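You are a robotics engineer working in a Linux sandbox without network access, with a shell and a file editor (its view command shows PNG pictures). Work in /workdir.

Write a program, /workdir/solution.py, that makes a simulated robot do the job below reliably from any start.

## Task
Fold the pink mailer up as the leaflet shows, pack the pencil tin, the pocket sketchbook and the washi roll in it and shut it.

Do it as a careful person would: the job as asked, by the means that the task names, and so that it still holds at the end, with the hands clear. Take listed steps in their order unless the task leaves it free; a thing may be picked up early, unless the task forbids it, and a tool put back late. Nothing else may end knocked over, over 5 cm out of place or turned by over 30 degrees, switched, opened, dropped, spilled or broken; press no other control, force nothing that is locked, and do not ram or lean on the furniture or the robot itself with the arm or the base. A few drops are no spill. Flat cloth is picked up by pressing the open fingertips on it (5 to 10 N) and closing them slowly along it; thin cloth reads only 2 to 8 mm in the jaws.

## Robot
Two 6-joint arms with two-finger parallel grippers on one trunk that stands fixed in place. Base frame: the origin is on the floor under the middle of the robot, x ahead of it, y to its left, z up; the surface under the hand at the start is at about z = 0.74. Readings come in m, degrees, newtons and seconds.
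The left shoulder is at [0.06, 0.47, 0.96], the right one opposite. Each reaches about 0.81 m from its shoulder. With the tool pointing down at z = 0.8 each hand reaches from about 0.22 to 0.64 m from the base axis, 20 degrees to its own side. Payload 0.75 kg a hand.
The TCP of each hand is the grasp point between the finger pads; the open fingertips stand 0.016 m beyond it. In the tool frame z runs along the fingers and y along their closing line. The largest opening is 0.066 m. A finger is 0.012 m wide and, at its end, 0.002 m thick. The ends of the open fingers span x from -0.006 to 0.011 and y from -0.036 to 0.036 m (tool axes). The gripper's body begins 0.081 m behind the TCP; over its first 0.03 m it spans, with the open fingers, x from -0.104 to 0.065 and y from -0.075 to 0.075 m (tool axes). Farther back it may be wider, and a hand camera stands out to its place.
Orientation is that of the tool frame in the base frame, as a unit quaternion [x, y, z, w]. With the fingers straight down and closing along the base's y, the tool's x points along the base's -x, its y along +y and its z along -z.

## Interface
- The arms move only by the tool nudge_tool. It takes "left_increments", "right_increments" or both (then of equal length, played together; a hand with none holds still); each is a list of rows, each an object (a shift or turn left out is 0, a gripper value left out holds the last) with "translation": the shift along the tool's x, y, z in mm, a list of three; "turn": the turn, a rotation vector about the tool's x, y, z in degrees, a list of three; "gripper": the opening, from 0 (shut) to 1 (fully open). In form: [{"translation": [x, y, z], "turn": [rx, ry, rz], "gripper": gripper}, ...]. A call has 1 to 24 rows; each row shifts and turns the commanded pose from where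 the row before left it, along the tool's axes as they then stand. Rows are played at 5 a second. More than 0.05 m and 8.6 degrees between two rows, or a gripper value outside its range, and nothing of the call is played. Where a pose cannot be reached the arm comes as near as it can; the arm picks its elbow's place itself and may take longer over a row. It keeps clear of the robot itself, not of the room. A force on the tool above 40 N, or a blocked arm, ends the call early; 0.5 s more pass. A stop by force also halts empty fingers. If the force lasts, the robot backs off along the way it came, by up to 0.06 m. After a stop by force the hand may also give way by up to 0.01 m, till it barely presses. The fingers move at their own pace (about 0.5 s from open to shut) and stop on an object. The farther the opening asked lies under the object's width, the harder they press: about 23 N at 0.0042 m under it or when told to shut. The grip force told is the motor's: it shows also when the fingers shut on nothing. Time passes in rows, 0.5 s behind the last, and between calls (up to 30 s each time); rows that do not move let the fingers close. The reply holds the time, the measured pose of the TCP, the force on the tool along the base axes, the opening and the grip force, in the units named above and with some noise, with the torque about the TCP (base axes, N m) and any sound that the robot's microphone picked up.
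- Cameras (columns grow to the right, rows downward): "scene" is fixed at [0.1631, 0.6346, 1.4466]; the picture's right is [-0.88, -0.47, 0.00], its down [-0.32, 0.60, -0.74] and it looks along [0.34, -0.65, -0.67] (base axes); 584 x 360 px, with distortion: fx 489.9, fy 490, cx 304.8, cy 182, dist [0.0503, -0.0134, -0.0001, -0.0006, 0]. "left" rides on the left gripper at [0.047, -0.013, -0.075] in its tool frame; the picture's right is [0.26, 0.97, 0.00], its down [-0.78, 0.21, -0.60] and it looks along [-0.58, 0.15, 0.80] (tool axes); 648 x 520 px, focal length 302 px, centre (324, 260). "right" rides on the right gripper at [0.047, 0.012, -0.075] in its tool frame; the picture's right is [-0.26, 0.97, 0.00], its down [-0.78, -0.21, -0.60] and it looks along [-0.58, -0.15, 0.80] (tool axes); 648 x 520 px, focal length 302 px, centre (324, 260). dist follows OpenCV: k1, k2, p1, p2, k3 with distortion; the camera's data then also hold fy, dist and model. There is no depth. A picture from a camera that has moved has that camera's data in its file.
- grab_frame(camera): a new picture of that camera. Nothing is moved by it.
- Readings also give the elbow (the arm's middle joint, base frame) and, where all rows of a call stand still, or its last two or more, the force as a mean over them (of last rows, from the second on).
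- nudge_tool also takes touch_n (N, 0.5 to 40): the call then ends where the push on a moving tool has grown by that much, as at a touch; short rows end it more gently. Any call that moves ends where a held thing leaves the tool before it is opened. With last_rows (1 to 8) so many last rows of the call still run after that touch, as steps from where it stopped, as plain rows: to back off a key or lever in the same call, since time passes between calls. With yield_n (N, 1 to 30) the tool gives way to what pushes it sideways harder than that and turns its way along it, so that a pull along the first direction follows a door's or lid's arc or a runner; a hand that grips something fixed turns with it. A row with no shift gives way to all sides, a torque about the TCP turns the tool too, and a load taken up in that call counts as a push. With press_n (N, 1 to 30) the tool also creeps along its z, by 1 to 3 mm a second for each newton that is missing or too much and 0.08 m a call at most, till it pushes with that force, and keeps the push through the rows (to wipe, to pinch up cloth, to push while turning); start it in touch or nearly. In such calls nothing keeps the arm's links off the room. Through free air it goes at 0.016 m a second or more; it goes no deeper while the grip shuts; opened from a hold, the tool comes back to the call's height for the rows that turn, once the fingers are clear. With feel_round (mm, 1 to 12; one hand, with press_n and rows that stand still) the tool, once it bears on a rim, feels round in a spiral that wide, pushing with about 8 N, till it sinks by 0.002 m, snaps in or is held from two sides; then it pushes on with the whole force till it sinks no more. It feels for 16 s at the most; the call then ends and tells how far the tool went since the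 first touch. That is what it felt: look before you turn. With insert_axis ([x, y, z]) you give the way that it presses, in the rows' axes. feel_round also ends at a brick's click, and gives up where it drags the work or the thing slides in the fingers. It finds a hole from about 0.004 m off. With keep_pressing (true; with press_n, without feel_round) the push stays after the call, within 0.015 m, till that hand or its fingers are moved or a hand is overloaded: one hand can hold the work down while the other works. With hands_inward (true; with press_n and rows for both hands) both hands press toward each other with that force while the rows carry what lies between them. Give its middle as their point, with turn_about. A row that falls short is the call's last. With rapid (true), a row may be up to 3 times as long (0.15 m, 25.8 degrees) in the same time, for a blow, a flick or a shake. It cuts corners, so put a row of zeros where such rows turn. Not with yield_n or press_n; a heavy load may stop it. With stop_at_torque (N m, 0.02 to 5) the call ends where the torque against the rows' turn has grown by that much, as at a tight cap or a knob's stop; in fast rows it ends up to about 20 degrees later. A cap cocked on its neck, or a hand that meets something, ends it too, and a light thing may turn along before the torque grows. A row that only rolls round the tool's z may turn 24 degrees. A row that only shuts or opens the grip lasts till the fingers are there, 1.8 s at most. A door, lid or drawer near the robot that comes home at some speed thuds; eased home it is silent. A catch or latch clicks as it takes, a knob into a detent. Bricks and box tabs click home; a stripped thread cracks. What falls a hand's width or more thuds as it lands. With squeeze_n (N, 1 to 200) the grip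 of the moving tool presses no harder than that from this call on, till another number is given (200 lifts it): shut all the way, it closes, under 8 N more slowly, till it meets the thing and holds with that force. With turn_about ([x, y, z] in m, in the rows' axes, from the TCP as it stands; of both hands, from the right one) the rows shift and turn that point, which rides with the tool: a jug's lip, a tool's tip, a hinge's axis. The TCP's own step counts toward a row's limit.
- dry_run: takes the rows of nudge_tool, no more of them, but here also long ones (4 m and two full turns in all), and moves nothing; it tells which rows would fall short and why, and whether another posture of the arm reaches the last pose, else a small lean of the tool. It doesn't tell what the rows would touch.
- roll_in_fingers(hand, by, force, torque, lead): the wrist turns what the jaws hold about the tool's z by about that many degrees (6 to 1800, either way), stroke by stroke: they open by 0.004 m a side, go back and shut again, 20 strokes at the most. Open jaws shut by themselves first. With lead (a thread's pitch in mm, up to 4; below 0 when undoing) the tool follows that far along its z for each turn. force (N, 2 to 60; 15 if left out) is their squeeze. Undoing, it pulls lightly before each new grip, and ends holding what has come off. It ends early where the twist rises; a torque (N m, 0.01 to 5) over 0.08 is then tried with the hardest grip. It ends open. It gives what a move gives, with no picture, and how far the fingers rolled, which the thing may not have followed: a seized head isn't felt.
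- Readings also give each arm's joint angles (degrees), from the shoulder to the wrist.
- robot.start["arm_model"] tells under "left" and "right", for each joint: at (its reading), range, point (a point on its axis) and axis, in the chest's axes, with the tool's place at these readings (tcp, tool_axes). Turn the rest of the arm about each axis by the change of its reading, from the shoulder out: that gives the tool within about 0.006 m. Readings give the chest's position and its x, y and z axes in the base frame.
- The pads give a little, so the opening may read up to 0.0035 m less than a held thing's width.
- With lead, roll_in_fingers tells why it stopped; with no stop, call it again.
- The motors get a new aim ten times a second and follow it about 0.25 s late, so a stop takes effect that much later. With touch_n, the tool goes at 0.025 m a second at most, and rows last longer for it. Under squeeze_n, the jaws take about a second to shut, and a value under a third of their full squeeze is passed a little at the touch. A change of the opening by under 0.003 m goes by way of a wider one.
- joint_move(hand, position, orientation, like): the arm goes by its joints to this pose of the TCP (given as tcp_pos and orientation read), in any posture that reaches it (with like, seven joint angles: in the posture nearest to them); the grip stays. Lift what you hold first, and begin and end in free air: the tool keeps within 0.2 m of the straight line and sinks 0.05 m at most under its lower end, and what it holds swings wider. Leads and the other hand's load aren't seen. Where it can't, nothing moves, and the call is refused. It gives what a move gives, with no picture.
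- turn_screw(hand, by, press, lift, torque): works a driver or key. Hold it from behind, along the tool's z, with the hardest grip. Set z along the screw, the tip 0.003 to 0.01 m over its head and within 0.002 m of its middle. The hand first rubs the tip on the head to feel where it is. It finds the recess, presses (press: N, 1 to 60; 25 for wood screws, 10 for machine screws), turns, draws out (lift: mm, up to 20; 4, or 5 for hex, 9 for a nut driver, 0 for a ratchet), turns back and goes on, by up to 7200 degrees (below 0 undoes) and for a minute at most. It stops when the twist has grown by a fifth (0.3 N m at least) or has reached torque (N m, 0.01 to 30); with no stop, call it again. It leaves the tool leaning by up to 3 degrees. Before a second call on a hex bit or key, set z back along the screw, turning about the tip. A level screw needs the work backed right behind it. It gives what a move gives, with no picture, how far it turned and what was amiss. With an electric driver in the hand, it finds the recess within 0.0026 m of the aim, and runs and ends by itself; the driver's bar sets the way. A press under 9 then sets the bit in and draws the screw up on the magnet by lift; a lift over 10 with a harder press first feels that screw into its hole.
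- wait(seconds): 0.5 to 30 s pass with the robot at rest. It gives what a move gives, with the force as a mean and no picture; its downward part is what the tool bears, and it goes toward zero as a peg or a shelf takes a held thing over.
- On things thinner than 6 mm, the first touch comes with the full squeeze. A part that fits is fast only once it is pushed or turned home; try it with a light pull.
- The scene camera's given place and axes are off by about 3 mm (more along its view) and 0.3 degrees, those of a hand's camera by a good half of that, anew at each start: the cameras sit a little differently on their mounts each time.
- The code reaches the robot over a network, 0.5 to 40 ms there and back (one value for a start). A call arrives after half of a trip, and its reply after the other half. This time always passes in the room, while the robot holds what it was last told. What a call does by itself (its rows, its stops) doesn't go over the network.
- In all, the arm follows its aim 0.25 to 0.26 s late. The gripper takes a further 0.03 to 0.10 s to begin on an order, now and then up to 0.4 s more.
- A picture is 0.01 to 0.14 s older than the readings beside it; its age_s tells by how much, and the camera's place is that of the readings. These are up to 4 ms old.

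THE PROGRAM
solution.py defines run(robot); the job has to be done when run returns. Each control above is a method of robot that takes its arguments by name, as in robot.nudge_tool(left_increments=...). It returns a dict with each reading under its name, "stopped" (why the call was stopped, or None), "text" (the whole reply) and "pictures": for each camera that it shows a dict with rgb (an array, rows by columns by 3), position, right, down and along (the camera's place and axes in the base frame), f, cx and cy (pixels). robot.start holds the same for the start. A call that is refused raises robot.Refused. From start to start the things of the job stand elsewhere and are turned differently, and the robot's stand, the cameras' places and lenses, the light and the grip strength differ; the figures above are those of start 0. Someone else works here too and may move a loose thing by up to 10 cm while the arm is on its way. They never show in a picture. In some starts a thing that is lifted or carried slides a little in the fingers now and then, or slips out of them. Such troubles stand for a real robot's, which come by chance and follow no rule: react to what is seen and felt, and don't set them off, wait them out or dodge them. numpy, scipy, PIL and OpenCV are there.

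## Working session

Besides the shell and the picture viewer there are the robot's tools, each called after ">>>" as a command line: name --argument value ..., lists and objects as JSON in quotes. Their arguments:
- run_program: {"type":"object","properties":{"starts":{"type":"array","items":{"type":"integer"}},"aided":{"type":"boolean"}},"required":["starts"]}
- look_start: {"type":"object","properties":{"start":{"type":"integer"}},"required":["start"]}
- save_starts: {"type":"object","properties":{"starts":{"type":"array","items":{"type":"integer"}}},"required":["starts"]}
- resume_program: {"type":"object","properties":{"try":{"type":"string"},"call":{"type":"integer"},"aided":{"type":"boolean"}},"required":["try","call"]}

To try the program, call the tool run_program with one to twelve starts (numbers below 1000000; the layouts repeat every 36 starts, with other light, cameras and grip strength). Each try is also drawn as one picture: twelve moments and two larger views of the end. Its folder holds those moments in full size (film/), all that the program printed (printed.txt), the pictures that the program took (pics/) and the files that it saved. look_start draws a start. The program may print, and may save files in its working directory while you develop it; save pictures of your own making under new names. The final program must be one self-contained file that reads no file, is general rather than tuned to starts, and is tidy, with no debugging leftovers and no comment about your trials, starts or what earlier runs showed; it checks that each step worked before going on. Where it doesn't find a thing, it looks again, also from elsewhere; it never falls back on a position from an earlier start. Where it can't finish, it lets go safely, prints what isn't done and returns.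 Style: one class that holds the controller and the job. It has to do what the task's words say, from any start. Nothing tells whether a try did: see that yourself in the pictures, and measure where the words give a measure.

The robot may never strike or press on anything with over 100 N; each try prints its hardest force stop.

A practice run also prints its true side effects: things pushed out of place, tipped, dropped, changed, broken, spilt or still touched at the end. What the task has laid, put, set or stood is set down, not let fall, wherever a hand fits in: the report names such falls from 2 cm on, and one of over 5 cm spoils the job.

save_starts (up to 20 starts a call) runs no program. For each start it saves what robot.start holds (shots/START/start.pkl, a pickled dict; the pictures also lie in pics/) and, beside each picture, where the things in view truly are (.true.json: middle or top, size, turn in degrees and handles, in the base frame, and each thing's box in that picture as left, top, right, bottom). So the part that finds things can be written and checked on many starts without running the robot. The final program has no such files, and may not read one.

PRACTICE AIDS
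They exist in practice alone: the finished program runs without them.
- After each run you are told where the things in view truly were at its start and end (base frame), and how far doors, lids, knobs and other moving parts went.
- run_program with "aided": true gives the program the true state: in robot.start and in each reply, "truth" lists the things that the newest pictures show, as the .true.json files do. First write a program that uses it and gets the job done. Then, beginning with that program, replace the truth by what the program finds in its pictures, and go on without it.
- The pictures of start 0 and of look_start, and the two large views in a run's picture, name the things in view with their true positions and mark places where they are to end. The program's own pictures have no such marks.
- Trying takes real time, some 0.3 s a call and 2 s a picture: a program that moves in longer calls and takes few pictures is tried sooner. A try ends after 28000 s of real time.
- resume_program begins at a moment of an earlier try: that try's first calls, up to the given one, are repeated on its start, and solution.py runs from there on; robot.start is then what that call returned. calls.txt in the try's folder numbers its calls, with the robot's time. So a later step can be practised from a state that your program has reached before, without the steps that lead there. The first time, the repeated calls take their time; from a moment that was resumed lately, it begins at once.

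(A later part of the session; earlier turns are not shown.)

View /workdir/view/a.png

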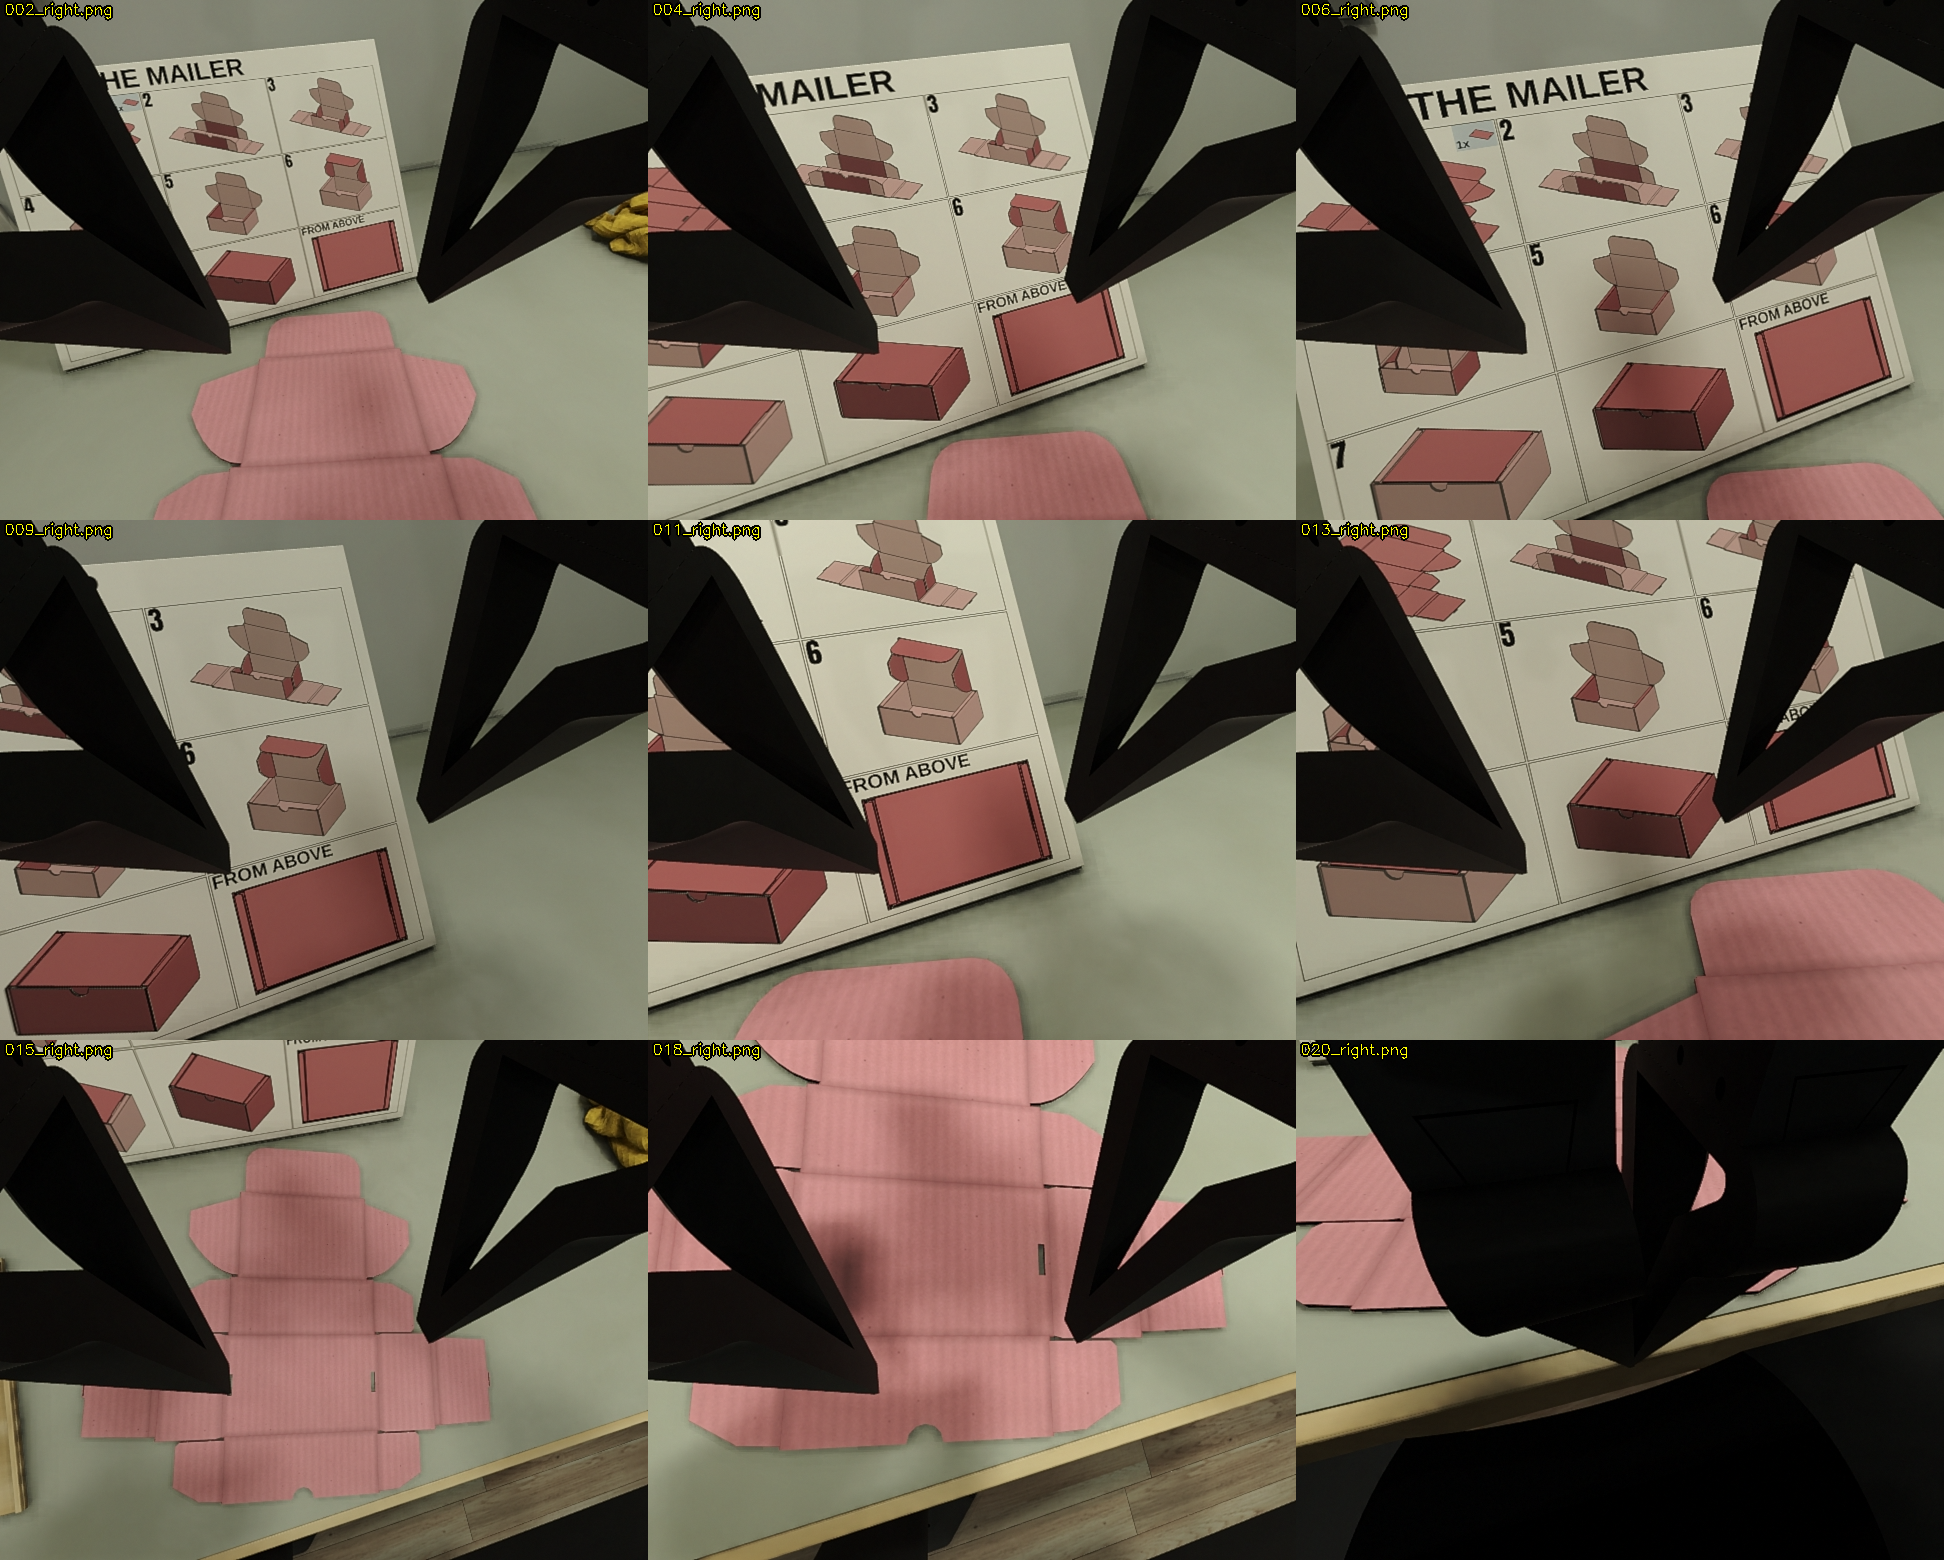

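View /workdir/runs/003_start2/film.png

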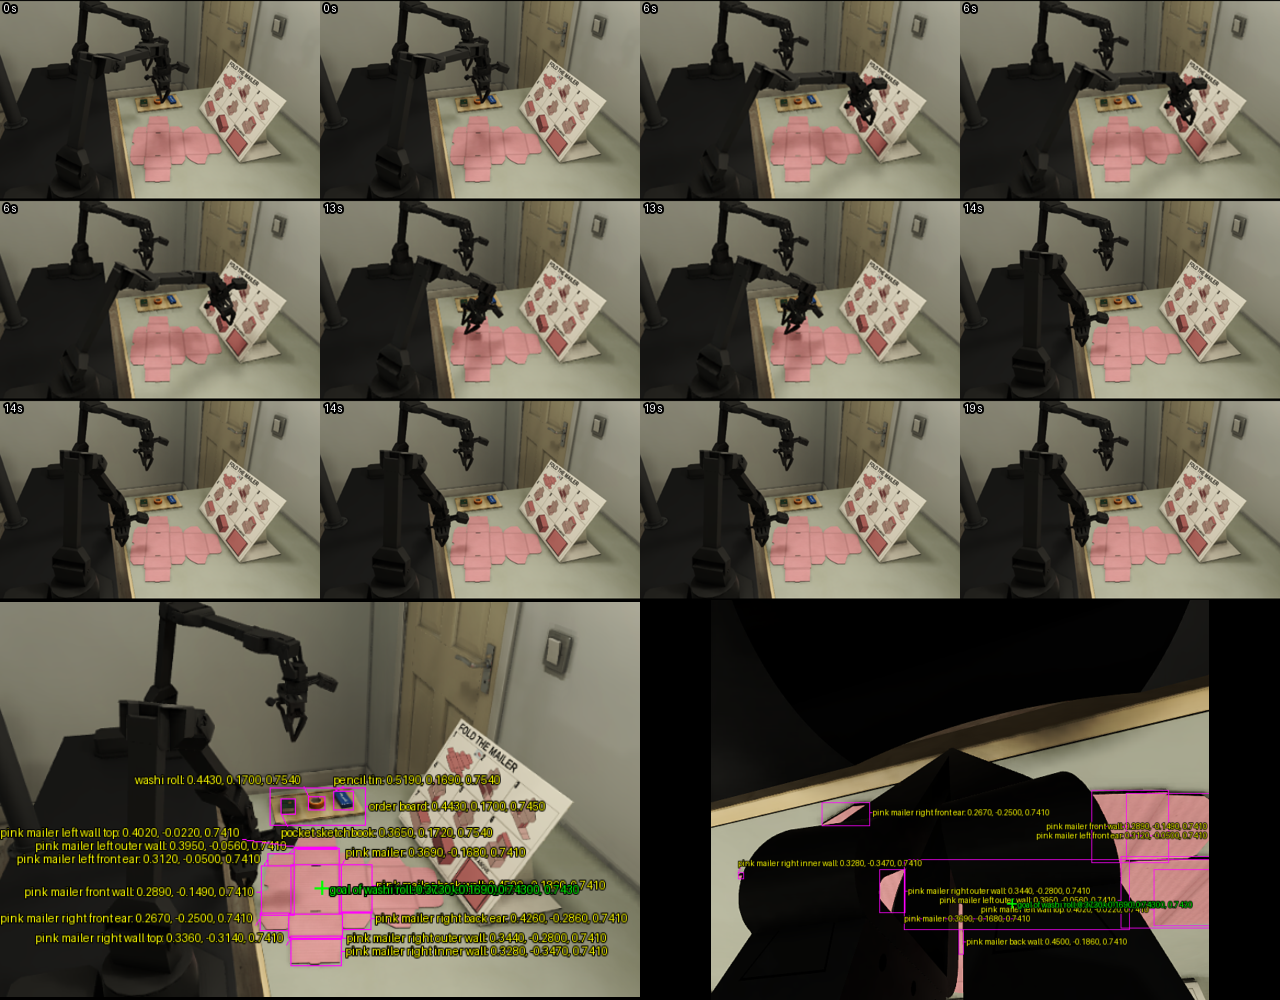

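```bash
cd /workdir; cat > dev/util.py <<'EOF'
import json, numpy as np, cv2, glob
from scipy.spatial.transform import Rotation as Rot
np.set_printoptions(precision=4,suppress=True,linewidth=200)
def loadpic(path):
    d=json.load(open(path[:-4]+'.json'))
    for k in('position','right','down','along','dist'):
        if k in d: d[k]=np.array(d[k],float)
    d['rgb']=cv2.imread(path)[:,:,::-1].copy()
    return d
def camT(p):
    R=np.stack([p['right'],p['down'],p['along']],1); u,_,v=np.linalg.svd(R)
    T=np.eye(4);T[:3,:3]=u@v;T[:3,3]=p['position'];return T
def proj(p,X,T=None):
    T=camT(p) if T is None else T
    Y=(np.asarray(X)-T[:3,3])@T[:3,:3]
    x=Y[...,0]/Y[...,2];y=Y[...,1]/Y[...,2]
    if 'dist' in p:
        k1,k2,p1,p2,k3=p['dist'];r=x*x+y*y;g=1+k1*r+k2*r*r+k3*r**3
        x,y=x*g+2*p1*x*y+p2*(r+2*x*x),y*g+p1*(r+2*y*y)+2*p2*x*y
    return np.stack([p['f']*x+p['cx'],p.get('fy',p['f'])*y+p['cy']],-1)
def truth0(i):
    T={}
    for c in ['scene','left','right']:
        for t in json.load(open(f'/workdir/shots/{i}/pics/000_{c}.true.json'))['things']: T[t['name']]=t
    return T
def pose2(x,y,yaw,z=0.74):
    T=np.eye(4);T[:3,:3]=Rot.from_euler('z',yaw,degrees=True).as_matrix();T[:3,3]=[x,y,z];return T
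def tf(T,X): return np.asarray(X)@T[:3,:3].T+T[:3,3]
EOF
python3 - <<'EOF'
import sys; sys.path.insert(0,'dev')
from util import *
p=loadpic('runs/003_start2/pics/015_right.png')
M=pose2(0.369,-0.168,-103)
s=3
xs=np.arange(-240,240,1/s);ys=np.arange(300,-140,-1/s)
X=np.stack(np.broadcast_arrays(xs[None]/1000,ys[:,None]/1000,0.003),-1)
uv=proj(p,tf(M,X)).astype(np.float32)
im=cv2.remap(p['rgb'][:,:,::-1],uv[...,0],uv[...,1],cv2.INTER_CUBIC)
for x in[-215,-153.1,-146.4,-83.2,-80,-72,72,80,83.2,146.4,153.1,215]: cv2.line(im,(int((x+240)*s),0),(int((x+240)*s),im.shape[0]),(255,255,0),1)
for y in[-114,-51.5,51.5,114.6,214.4,270]: cv2.line(im,(0,int((300-y)*s)),(im.shape[1],int((300-y)*s)),(255,255,0),1)
cv2.imwrite('view/a.png',im)
EOF
```

```text
(no output)
```

View /workdir/view/a.png

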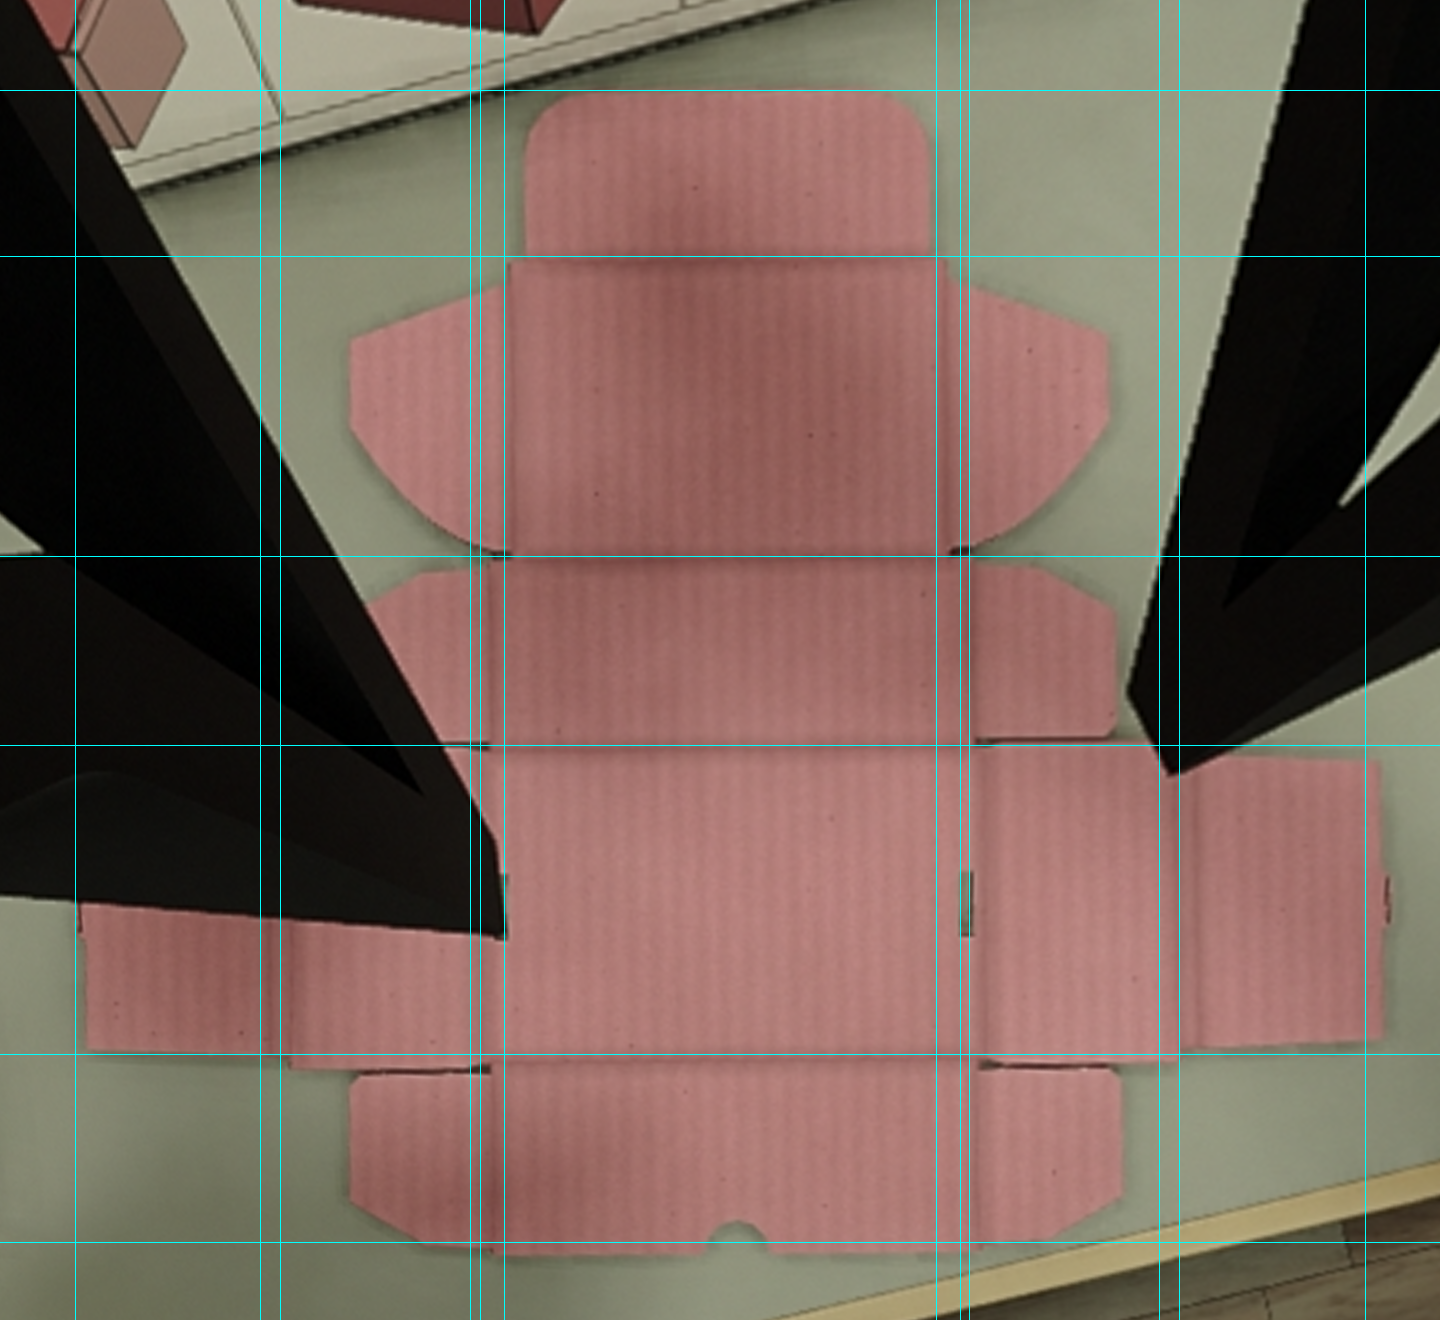

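```bash
cd /workdir; cat > dev/kin.py <<'EOF'
import numpy as np
from scipy.spatial.transform import Rotation as Rot
UP=np.hypot(.3,.06); BEND=np.arctan2(.06,.3); FORE=.3; HAND=.1997
LIM=np.array([[-175,175],[-104,70],[2,178],[-175,175],[-105,126],[-175,175]],float)
def rx(a): c,s=np.cos(a),np.sin(a); return np.array([[1,0,0],[0,c,-s],[0,s,c]])
def ry(a): c,s=np.cos(a),np.sin(a); return np.array([[c,0,s],[0,1,0],[-s,0,c]])
def rz(a): c,s=np.cos(a),np.sin(a); return np.array([[c,-s,0],[s,c,0],[0,0,1]])
def mk(R,p): T=np.eye(4);T[:3,:3]=R;T[:3,3]=p;return T
SH={'left':np.array([.06,.47,.96]),'right':np.array([.06,-.47,.96])}
SG={'left':np.array([-1,1,1,-1,1,-1.]),'right':np.ones(6)}
def chain(h,q):
    """q: six angles, degrees -> axes, points, link rotations, tool pose"""
    a=np.radians(q)*SG[h]
    R1=rz(a[0]);R2=R1@ry(a[1]);pe=SH[h]+R2@[.06,0,.3];R3=R2@ry(a[2]-np.pi/2)
    pw=pe+R3@[FORE,0,0];R4=R3@rx(a[3]);R5=R4@ry(a[4]);R6=R5@rx(a[5])
    ax=np.array([[0,0,1],R1[:,1],R1[:,1],R3[:,0],R4[:,1],R5[:,0]])*SG[h][:,None]
    pts=np.array([SH[h],SH[h],pe,pw,pw,pw])
    return ax,pts,(R1,R2,R3,R4,R5,R6),mk(R6@ry(np.pi/2),pw+R6[:,0]*HAND)
def fk(h,q): return chain(h,q)[3]
def ik(h,T,flip=False):
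    R6=T[:3,:3]@ry(-np.pi/2); w=T[:3,3]-R6[:,0]*HAND-SH[h]
    a0=np.arctan2(w[1],w[0]);r=np.hypot(w[0],w[1]);d=np.hypot(r,w[2])
    c=(d*d-UP*UP-FORE*FORE)/(2*UP*FORE)
    if c>1: return None
    e=np.arccos(c)
    a1=np.arctan2(r,w[2])-np.arctan2(FORE*np.sin(e),UP+FORE*np.cos(e))-BEND
    a2=e+BEND
    W=(rz(a0)@ry(a1+a2-np.pi/2)).T@R6
    s=-1 if flip else 1
    a4=s*np.arccos(np.clip(W[0,0],-1,1));a3=np.arctan2(s*W[1,0],-s*W[2,0]);a5=np.arctan2(s*W[0,1],s*W[0,2])
    return np.degrees([a0,a1,a2,a3,a4,a5])*SG[h]
def six(q7): return np.delete(np.array(q7,float),2)
EOF
python3 - <<'EOF'
import sys; sys.path.insert(0,'dev')
from util import *; from kin import *
import pickle
for i in range(0,36,3):
    d=pickle.load(open(f'shots/{i}/start.pkl','rb'))
    for h in('left','right'):
        m=d['arm_model'][h]; q=six(m['at']); T=fk(h,q)
        Tr=mk(np.array(m['tool_axes']).T,np.array(m['tcp'])+[0,0,.96])
        Tc=np.linalg.inv(Tr)@camT(d['pictures'][h])
        print(i,h,(T[:3,3]-Tr[:3,3])*1000,np.degrees(Rot.from_matrix(T[:3,:3]@Tr[:3,:3].T).as_rotvec()),ik(h,T)-q,m['point'][1],Tc[:3,3]*1000,np.degrees(Rot.from_matrix(Tc[:3,:3]).as_rotvec()),d['pictures'][h]['f'],d['pictures'][h]['rgb'].shape)
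EOF
```

```text
0 left [ 0.224  -0.3194  0.1003] [-0.0012  0.0514 -0.0496] [ 0.  0. -0.  0.  0.  0.] [0.06, 0.47, 0.0] [ 47.5775 -11.5552 -75.4244] [-31.0776 -24.      72.4551] 302.5 (520, 648, 3)
0 right [ 0.1647  0.3098 -0.1575] [0.0046 0.0392 0.0417] [ 0. -0.  0.  0. -0.  0.] [0.06, -0.47, 0.0] [ 46.4968  12.1618 -75.8407] [-25.6266 -33.3889 100.8252] 302.5 (520, 648, 3)
3 left [ 0.2971 -0.2503 -0.0706] [ 0.0056  0.0463 -0.048 ] [ 0.  0.  0.  0. -0.  0.] [0.06, 0.47, 0.0] [ 48.1172 -12.063  -75.3086] [-31.081  -24.0936  72.4207] 302.5 (520, 648, 3)
3 right [ 0.2472  0.3628 -0.0516] [-0.0011  0.0454  0.0448] [-0. -0.  0. -0. -0. -0.] [0.06, -0.47, 0.0] [ 46.5127  12.8358 -75.9584] [-25.6114 -33.5008 100.7761] 302.5 (520, 648, 3)
6 left [ 0.1571 -0.3575 -0.1182] [-0.0014  0.0412 -0.0479] [-0.  0. -0. -0.  0.  0.] [0.06, 0.47, 0.0] [ 47.8631 -12.6537 -75.3501] [-31.2274 -24.0169  72.4879] 302.5 (520, 648, 3)
6 right [ 0.2274  0.2778 -0.1095] [-0.0009  0.0418  0.0527] [ 0. -0.  0. -0. -0.  0.] [0.06, -0.47, 0.0] [ 47.0025  12.9534 -75.6552] [-25.7719 -33.392  100.8606] 302.5 (520, 648, 3)
9 left [ 0.29   -0.2581 -0.04  ] [ 0.0045  0.0513 -0.046 ] [ 0. -0.  0.  0.  0.  0.] [0.06, 0.47, 0.0] [ 47.5196 -13.5668 -75.1239] [-31.1606 -24.0287  72.4037] 302.5 (520, 648, 3)
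9 right [ 0.1132  0.3495 -0.0993] [0.001  0.0475 0.0484] [ 0.  0. -0.  0.  0.  0.] [0.06, -0.47, 0.0] [ 47.5187  12.7455 -75.9379] [-25.6743 -33.4367 100.7663] 302.5 (520, 648, 3)
12 left [ 0.2558 -0.2292 -0.0466] [ 0.0038  0.0536 -0.0451] [ 0. -0.  0.  0.  0.  0.] [0.06, 0.47, 0.0] [ 47.6096 -13.1889 -75.3905] [-31.0918 -23.9047  72.3871] 302.5 (520, 648, 3)
12 right [ 0.1312  0.3809 -0.091 ] [0.0019 0.0401 0.0467] [ 0.  0. -0. -0.  0.  0.] [0.06, -0.47, 0.0] [ 47.3614  13.0999 -75.9717] [-25.6308 -33.3021 100.7103] 302.5 (520, 648, 3)
15 left [ 0.1538 -0.2786 -0.0754] [ 0.0024  0.0435 -0.0415] [-0. -0.  0. -0.  0. -0.] [0.06, 0.47, 0.0] [ 47.4453 -11.2132 -75.5391] [-31.1065 -24.0097  72.4554] 302.5 (520, 648, 3)
15 right [0.2022 0.2341 0.0777] [-0.0023  0.0443  0.0399] [ 0.  0. -0. -0.  0.  0.] [0.06, -0.47, 0.0] [ 46.6445  12.2606 -76.011 ] [-25.6162 -33.4278 100.8231] 302.5 (520, 648, 3)
18 left [ 0.2843 -0.2292 -0.0066] [-0.0054  0.0493 -0.0527] [ 0.  0. -0. -0.  0.  0.] [0.06, 0.47, 0.0] [ 46.4422 -12.8689 -75.1802] [-31.1777 -23.9922  72.3758] 302.5 (520, 648, 3)
18 right [ 0.1314  0.3449 -0.1491] [-0.0014  0.0461  0.0486] [0. 0. 0. 0. 0. 0.] [0.06, -0.47, 0.0] [ 47.3627  12.1019 -75.8462] [-25.7406 -33.3697 100.7537] 302.5 (520, 648, 3)
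21 left [ 0.1957 -0.3106 -0.0694] [ 0.0034  0.0441 -0.052 ] [ 0. -0.  0. -0.  0.  0.] [0.06, 0.47, 0.0] [ 46.3012 -11.8495 -75.3067] [-31.1752 -23.9786  72.4966] 302.5 (520, 648, 3)
21 right [0.3166 0.2116 0.0123] [-0.0003  0.044   0.0431] [ 0. -0.  0. -0.  0.  0.] [0.06, -0.47, 0.0] [ 47.1881  11.8998 -76.0164] [-25.6816 -33.3816 100.8661] 302.5 (520, 648, 3)
24 left [ 0.2603 -0.321  -0.0638] [-0.0042  0.0455 -0.0387] [ 0.  0. -0.  0.  0.  0.] [0.06, 0.47, 0.0] [ 47.4375 -11.4716 -75.4571] [-31.0249 -24.0971  72.4422] 302.5 (520, 648, 3)
24 right [ 0.2018  0.2908 -0.1312] [-0.0058  0.0453  0.055 ] [ 0. -0.  0.  0. -0.  0.] [0.06, -0.47, 0.0] [ 46.7646  12.6301 -75.8613] [-25.5828 -33.5298 100.7703] 302.5 (520, 648, 3)
27 left [ 0.16   -0.3672 -0.1801] [ 0.0094  0.0476 -0.0541] [ 0. -0.  0.  0. -0.  0.] [0.06, 0.47, 0.0] [ 47.9968 -11.9839 -75.4121] [-31.1494 -24.0542  72.4304] 302.5 (520, 648, 3)
27 right [ 0.1615  0.2512 -0.137 ] [-0.0018  0.0473  0.0472] [ 0.  0.  0.  0. -0.  0.] [0.06, -0.47, 0.0] [ 46.5988  12.6686 -75.9987] [-25.668  -33.45   100.7784] 302.5 (520, 648, 3)
30 left [ 0.3196 -0.2448 -0.0568] [-0.0019  0.0478 -0.0405] [ 0. -0.  0.  0.  0.  0.] [0.06, 0.47, 0.0] [ 46.569  -11.4228 -75.3921] [-31.0692 -23.9951  72.4869] 302.5 (520, 648, 3)
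30 right [ 0.2156  0.3265 -0.0683] [0.0055 0.0426 0.0389] [ 0.  0.  0. -0. -0.  0.] [0.06, -0.47, 0.0] [ 46.7383  12.0523 -75.992 ] [-25.5617 -33.3853 100.8481] 302.5 (520, 648, 3)
33 left [ 0.0846 -0.3917 -0.0695] [ 0.0064  0.0515 -0.042 ] [ 0. -0. -0.  0.  0.  0.] [0.06, 0.47, 0.0] [ 47.9207 -13.2666 -75.3176] [-31.0465 -23.9356  72.3074] 302.5 (520, 648, 3)
33 right [0.207  0.2255 0.0104] [-0.0059  0.0479  0.0398] [ 0. -0.  0. -0.  0.  0.] [0.06, -0.47, 0.0] [ 47.0401  13.172  -75.9655] [-25.6036 -33.3493 100.6612] 302.5 (520, 648, 3)
```

```bash
cd /workdir; cat > dev/lib.py <<'EOF'
import sys, time, pickle, numpy as np
sys.path.insert(0,'/workdir/dev')
from scipy.spatial.transform import Rotation as Rot
from kin import *
from util import camT, proj, pose2, tf
np.set_printoptions(precision=4,suppress=True,linewidth=200)
def rv(R): return Rot.from_matrix(R).as_rotvec()
def ex(v): return Rot.from_rotvec(v).as_matrix()
DOWN=np.diag([-1.,1,-1])
class Bot:
    def __init__(s,robot):
        s.r=robot; s.o=robot.start; s.log=[]
        s.cmd={h:s.read(h) for h in('left','right')}
        s.n=0
    def read(s,h): return mk(Rot.from_quat(s.o[h+'_orientation']).as_matrix(),s.o[h+'_tcp_pos'])
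    def q(s,h): return six(s.o[h+'_joint angles'])
    def rows(s,h,T,n,grip=None):
        T0=s.cmd[h]; v=rv(T0[:3,:3].T@T[:3,:3]); d=(T[:3,3]-T0[:3,3])/n; out=[]
        for i in range(n):
            r={'translation':((T0[:3,:3]@ex(v*i/n)).T@d*1000).tolist(),'turn':np.degrees(v/n).tolist()}
            if grip is not None: r['gripper']=grip
            out.append(r)
        return out
    def go(s,h,T,grip=None,step=.04,hold=0,**kw):
        T0=s.cmd[h]
        n=int(max(1,np.ceil(np.linalg.norm(T[:3,3]-T0[:3,3])/step),np.ceil(np.degrees(np.linalg.norm(rv(T0[:3,:3].T@T[:3,:3])))/8)))
        rows=s.rows(h,T,n,grip)+[{}]*hold
        for i in range(0,len(rows),24):
            s.o=s.r.nudge_tool(**{h+'_increments':rows[i:i+24]},**kw); s.n+=1
            if s.o['stopped']: print('STOP',s.o['stopped']); break
        s.cmd[h]=T.copy()
        return s.o
    def pic(s,c):
        o=s.r.grab_frame(camera=c); s.n+=1
        s.truth={t['name']:t for t in o.get('truth',[])}
        rec={'n':s.n,'cam':c,'pic':o['pictures'][c],'o':{k:v for k,v in s.o.items() if k not in('pictures','text','truth')},'truth':s.truth,'cmd':{h:v.copy() for h,v in s.cmd.items()}}
        s.log.append(rec)
        return o['pictures'][c]
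    def save(s): pickle.dump(s.log,open('log.pkl','wb'))
EOF
cat > solution.py <<'EOF'
import sys; sys.path.insert(0,'/workdir/dev')
from lib import *
def run(robot):
    b=Bot(robot); rng=np.random.default_rng(int(robot.start['left_tcp_pos'][0]*1e4))
    tr={t['name']:t for t in robot.start['truth']}
    m=tr['pink mailer']; M=pose2(*m['centre'][:2],m['yaw'])
    b.pic('scene')
    for h in('right','left'):
        other='left' if h=='right' else 'right'
        sg=1 if other=='left' else -1
        b.go(other,mk(DOWN,[0.33,0.42*sg,1.0]))
        Tc=np.linalg.inv(mk(Rot.from_quat(robot.start[h+'_orientation']).as_matrix(),robot.start[h+'_tcp_pos']))@camT(robot.start['pictures'][h])
        k=0
        while k<22:
            R=rz(np.radians(rng.uniform(-100,100)))@ry(np.radians(rng.uniform(-20,50)))@rx(np.radians(rng.uniform(-35,35)))@DOWN
            tgt=tf(M,[rng.uniform(-.08,.08),rng.uniform(-.03,.12),0])
            d=(R@Tc[:3,:3])@[0,-0.25,1]; d/=np.linalg.norm(d)
            if d[2]>-0.6: continue
            cam=tgt-d*rng.uniform(.16,.36)
            T=mk(R,cam-R@Tc[:3,3])
            q=ik(h,T)
            if q is None or T[2,3]<0.81 or T[0,3]>0.52 or T[0,3]<0.2 or (q<LIM[:,0]+15).any() or (q>LIM[:,1]-15).any() or q[2]<30 or q[4]<25 or abs(q[3])>80: continue
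            if np.abs(q-b.q(h)).max()>100: continue
            b.go(h,T,hold=2); b.pic(h); k+=1
            print(h,k,b.q(h),b.q(h)-q)
        b.go(h,mk(DOWN,[0.33,-0.1*sg,1.0]))
    b.save()
EOF
```

```text
(no output)
```

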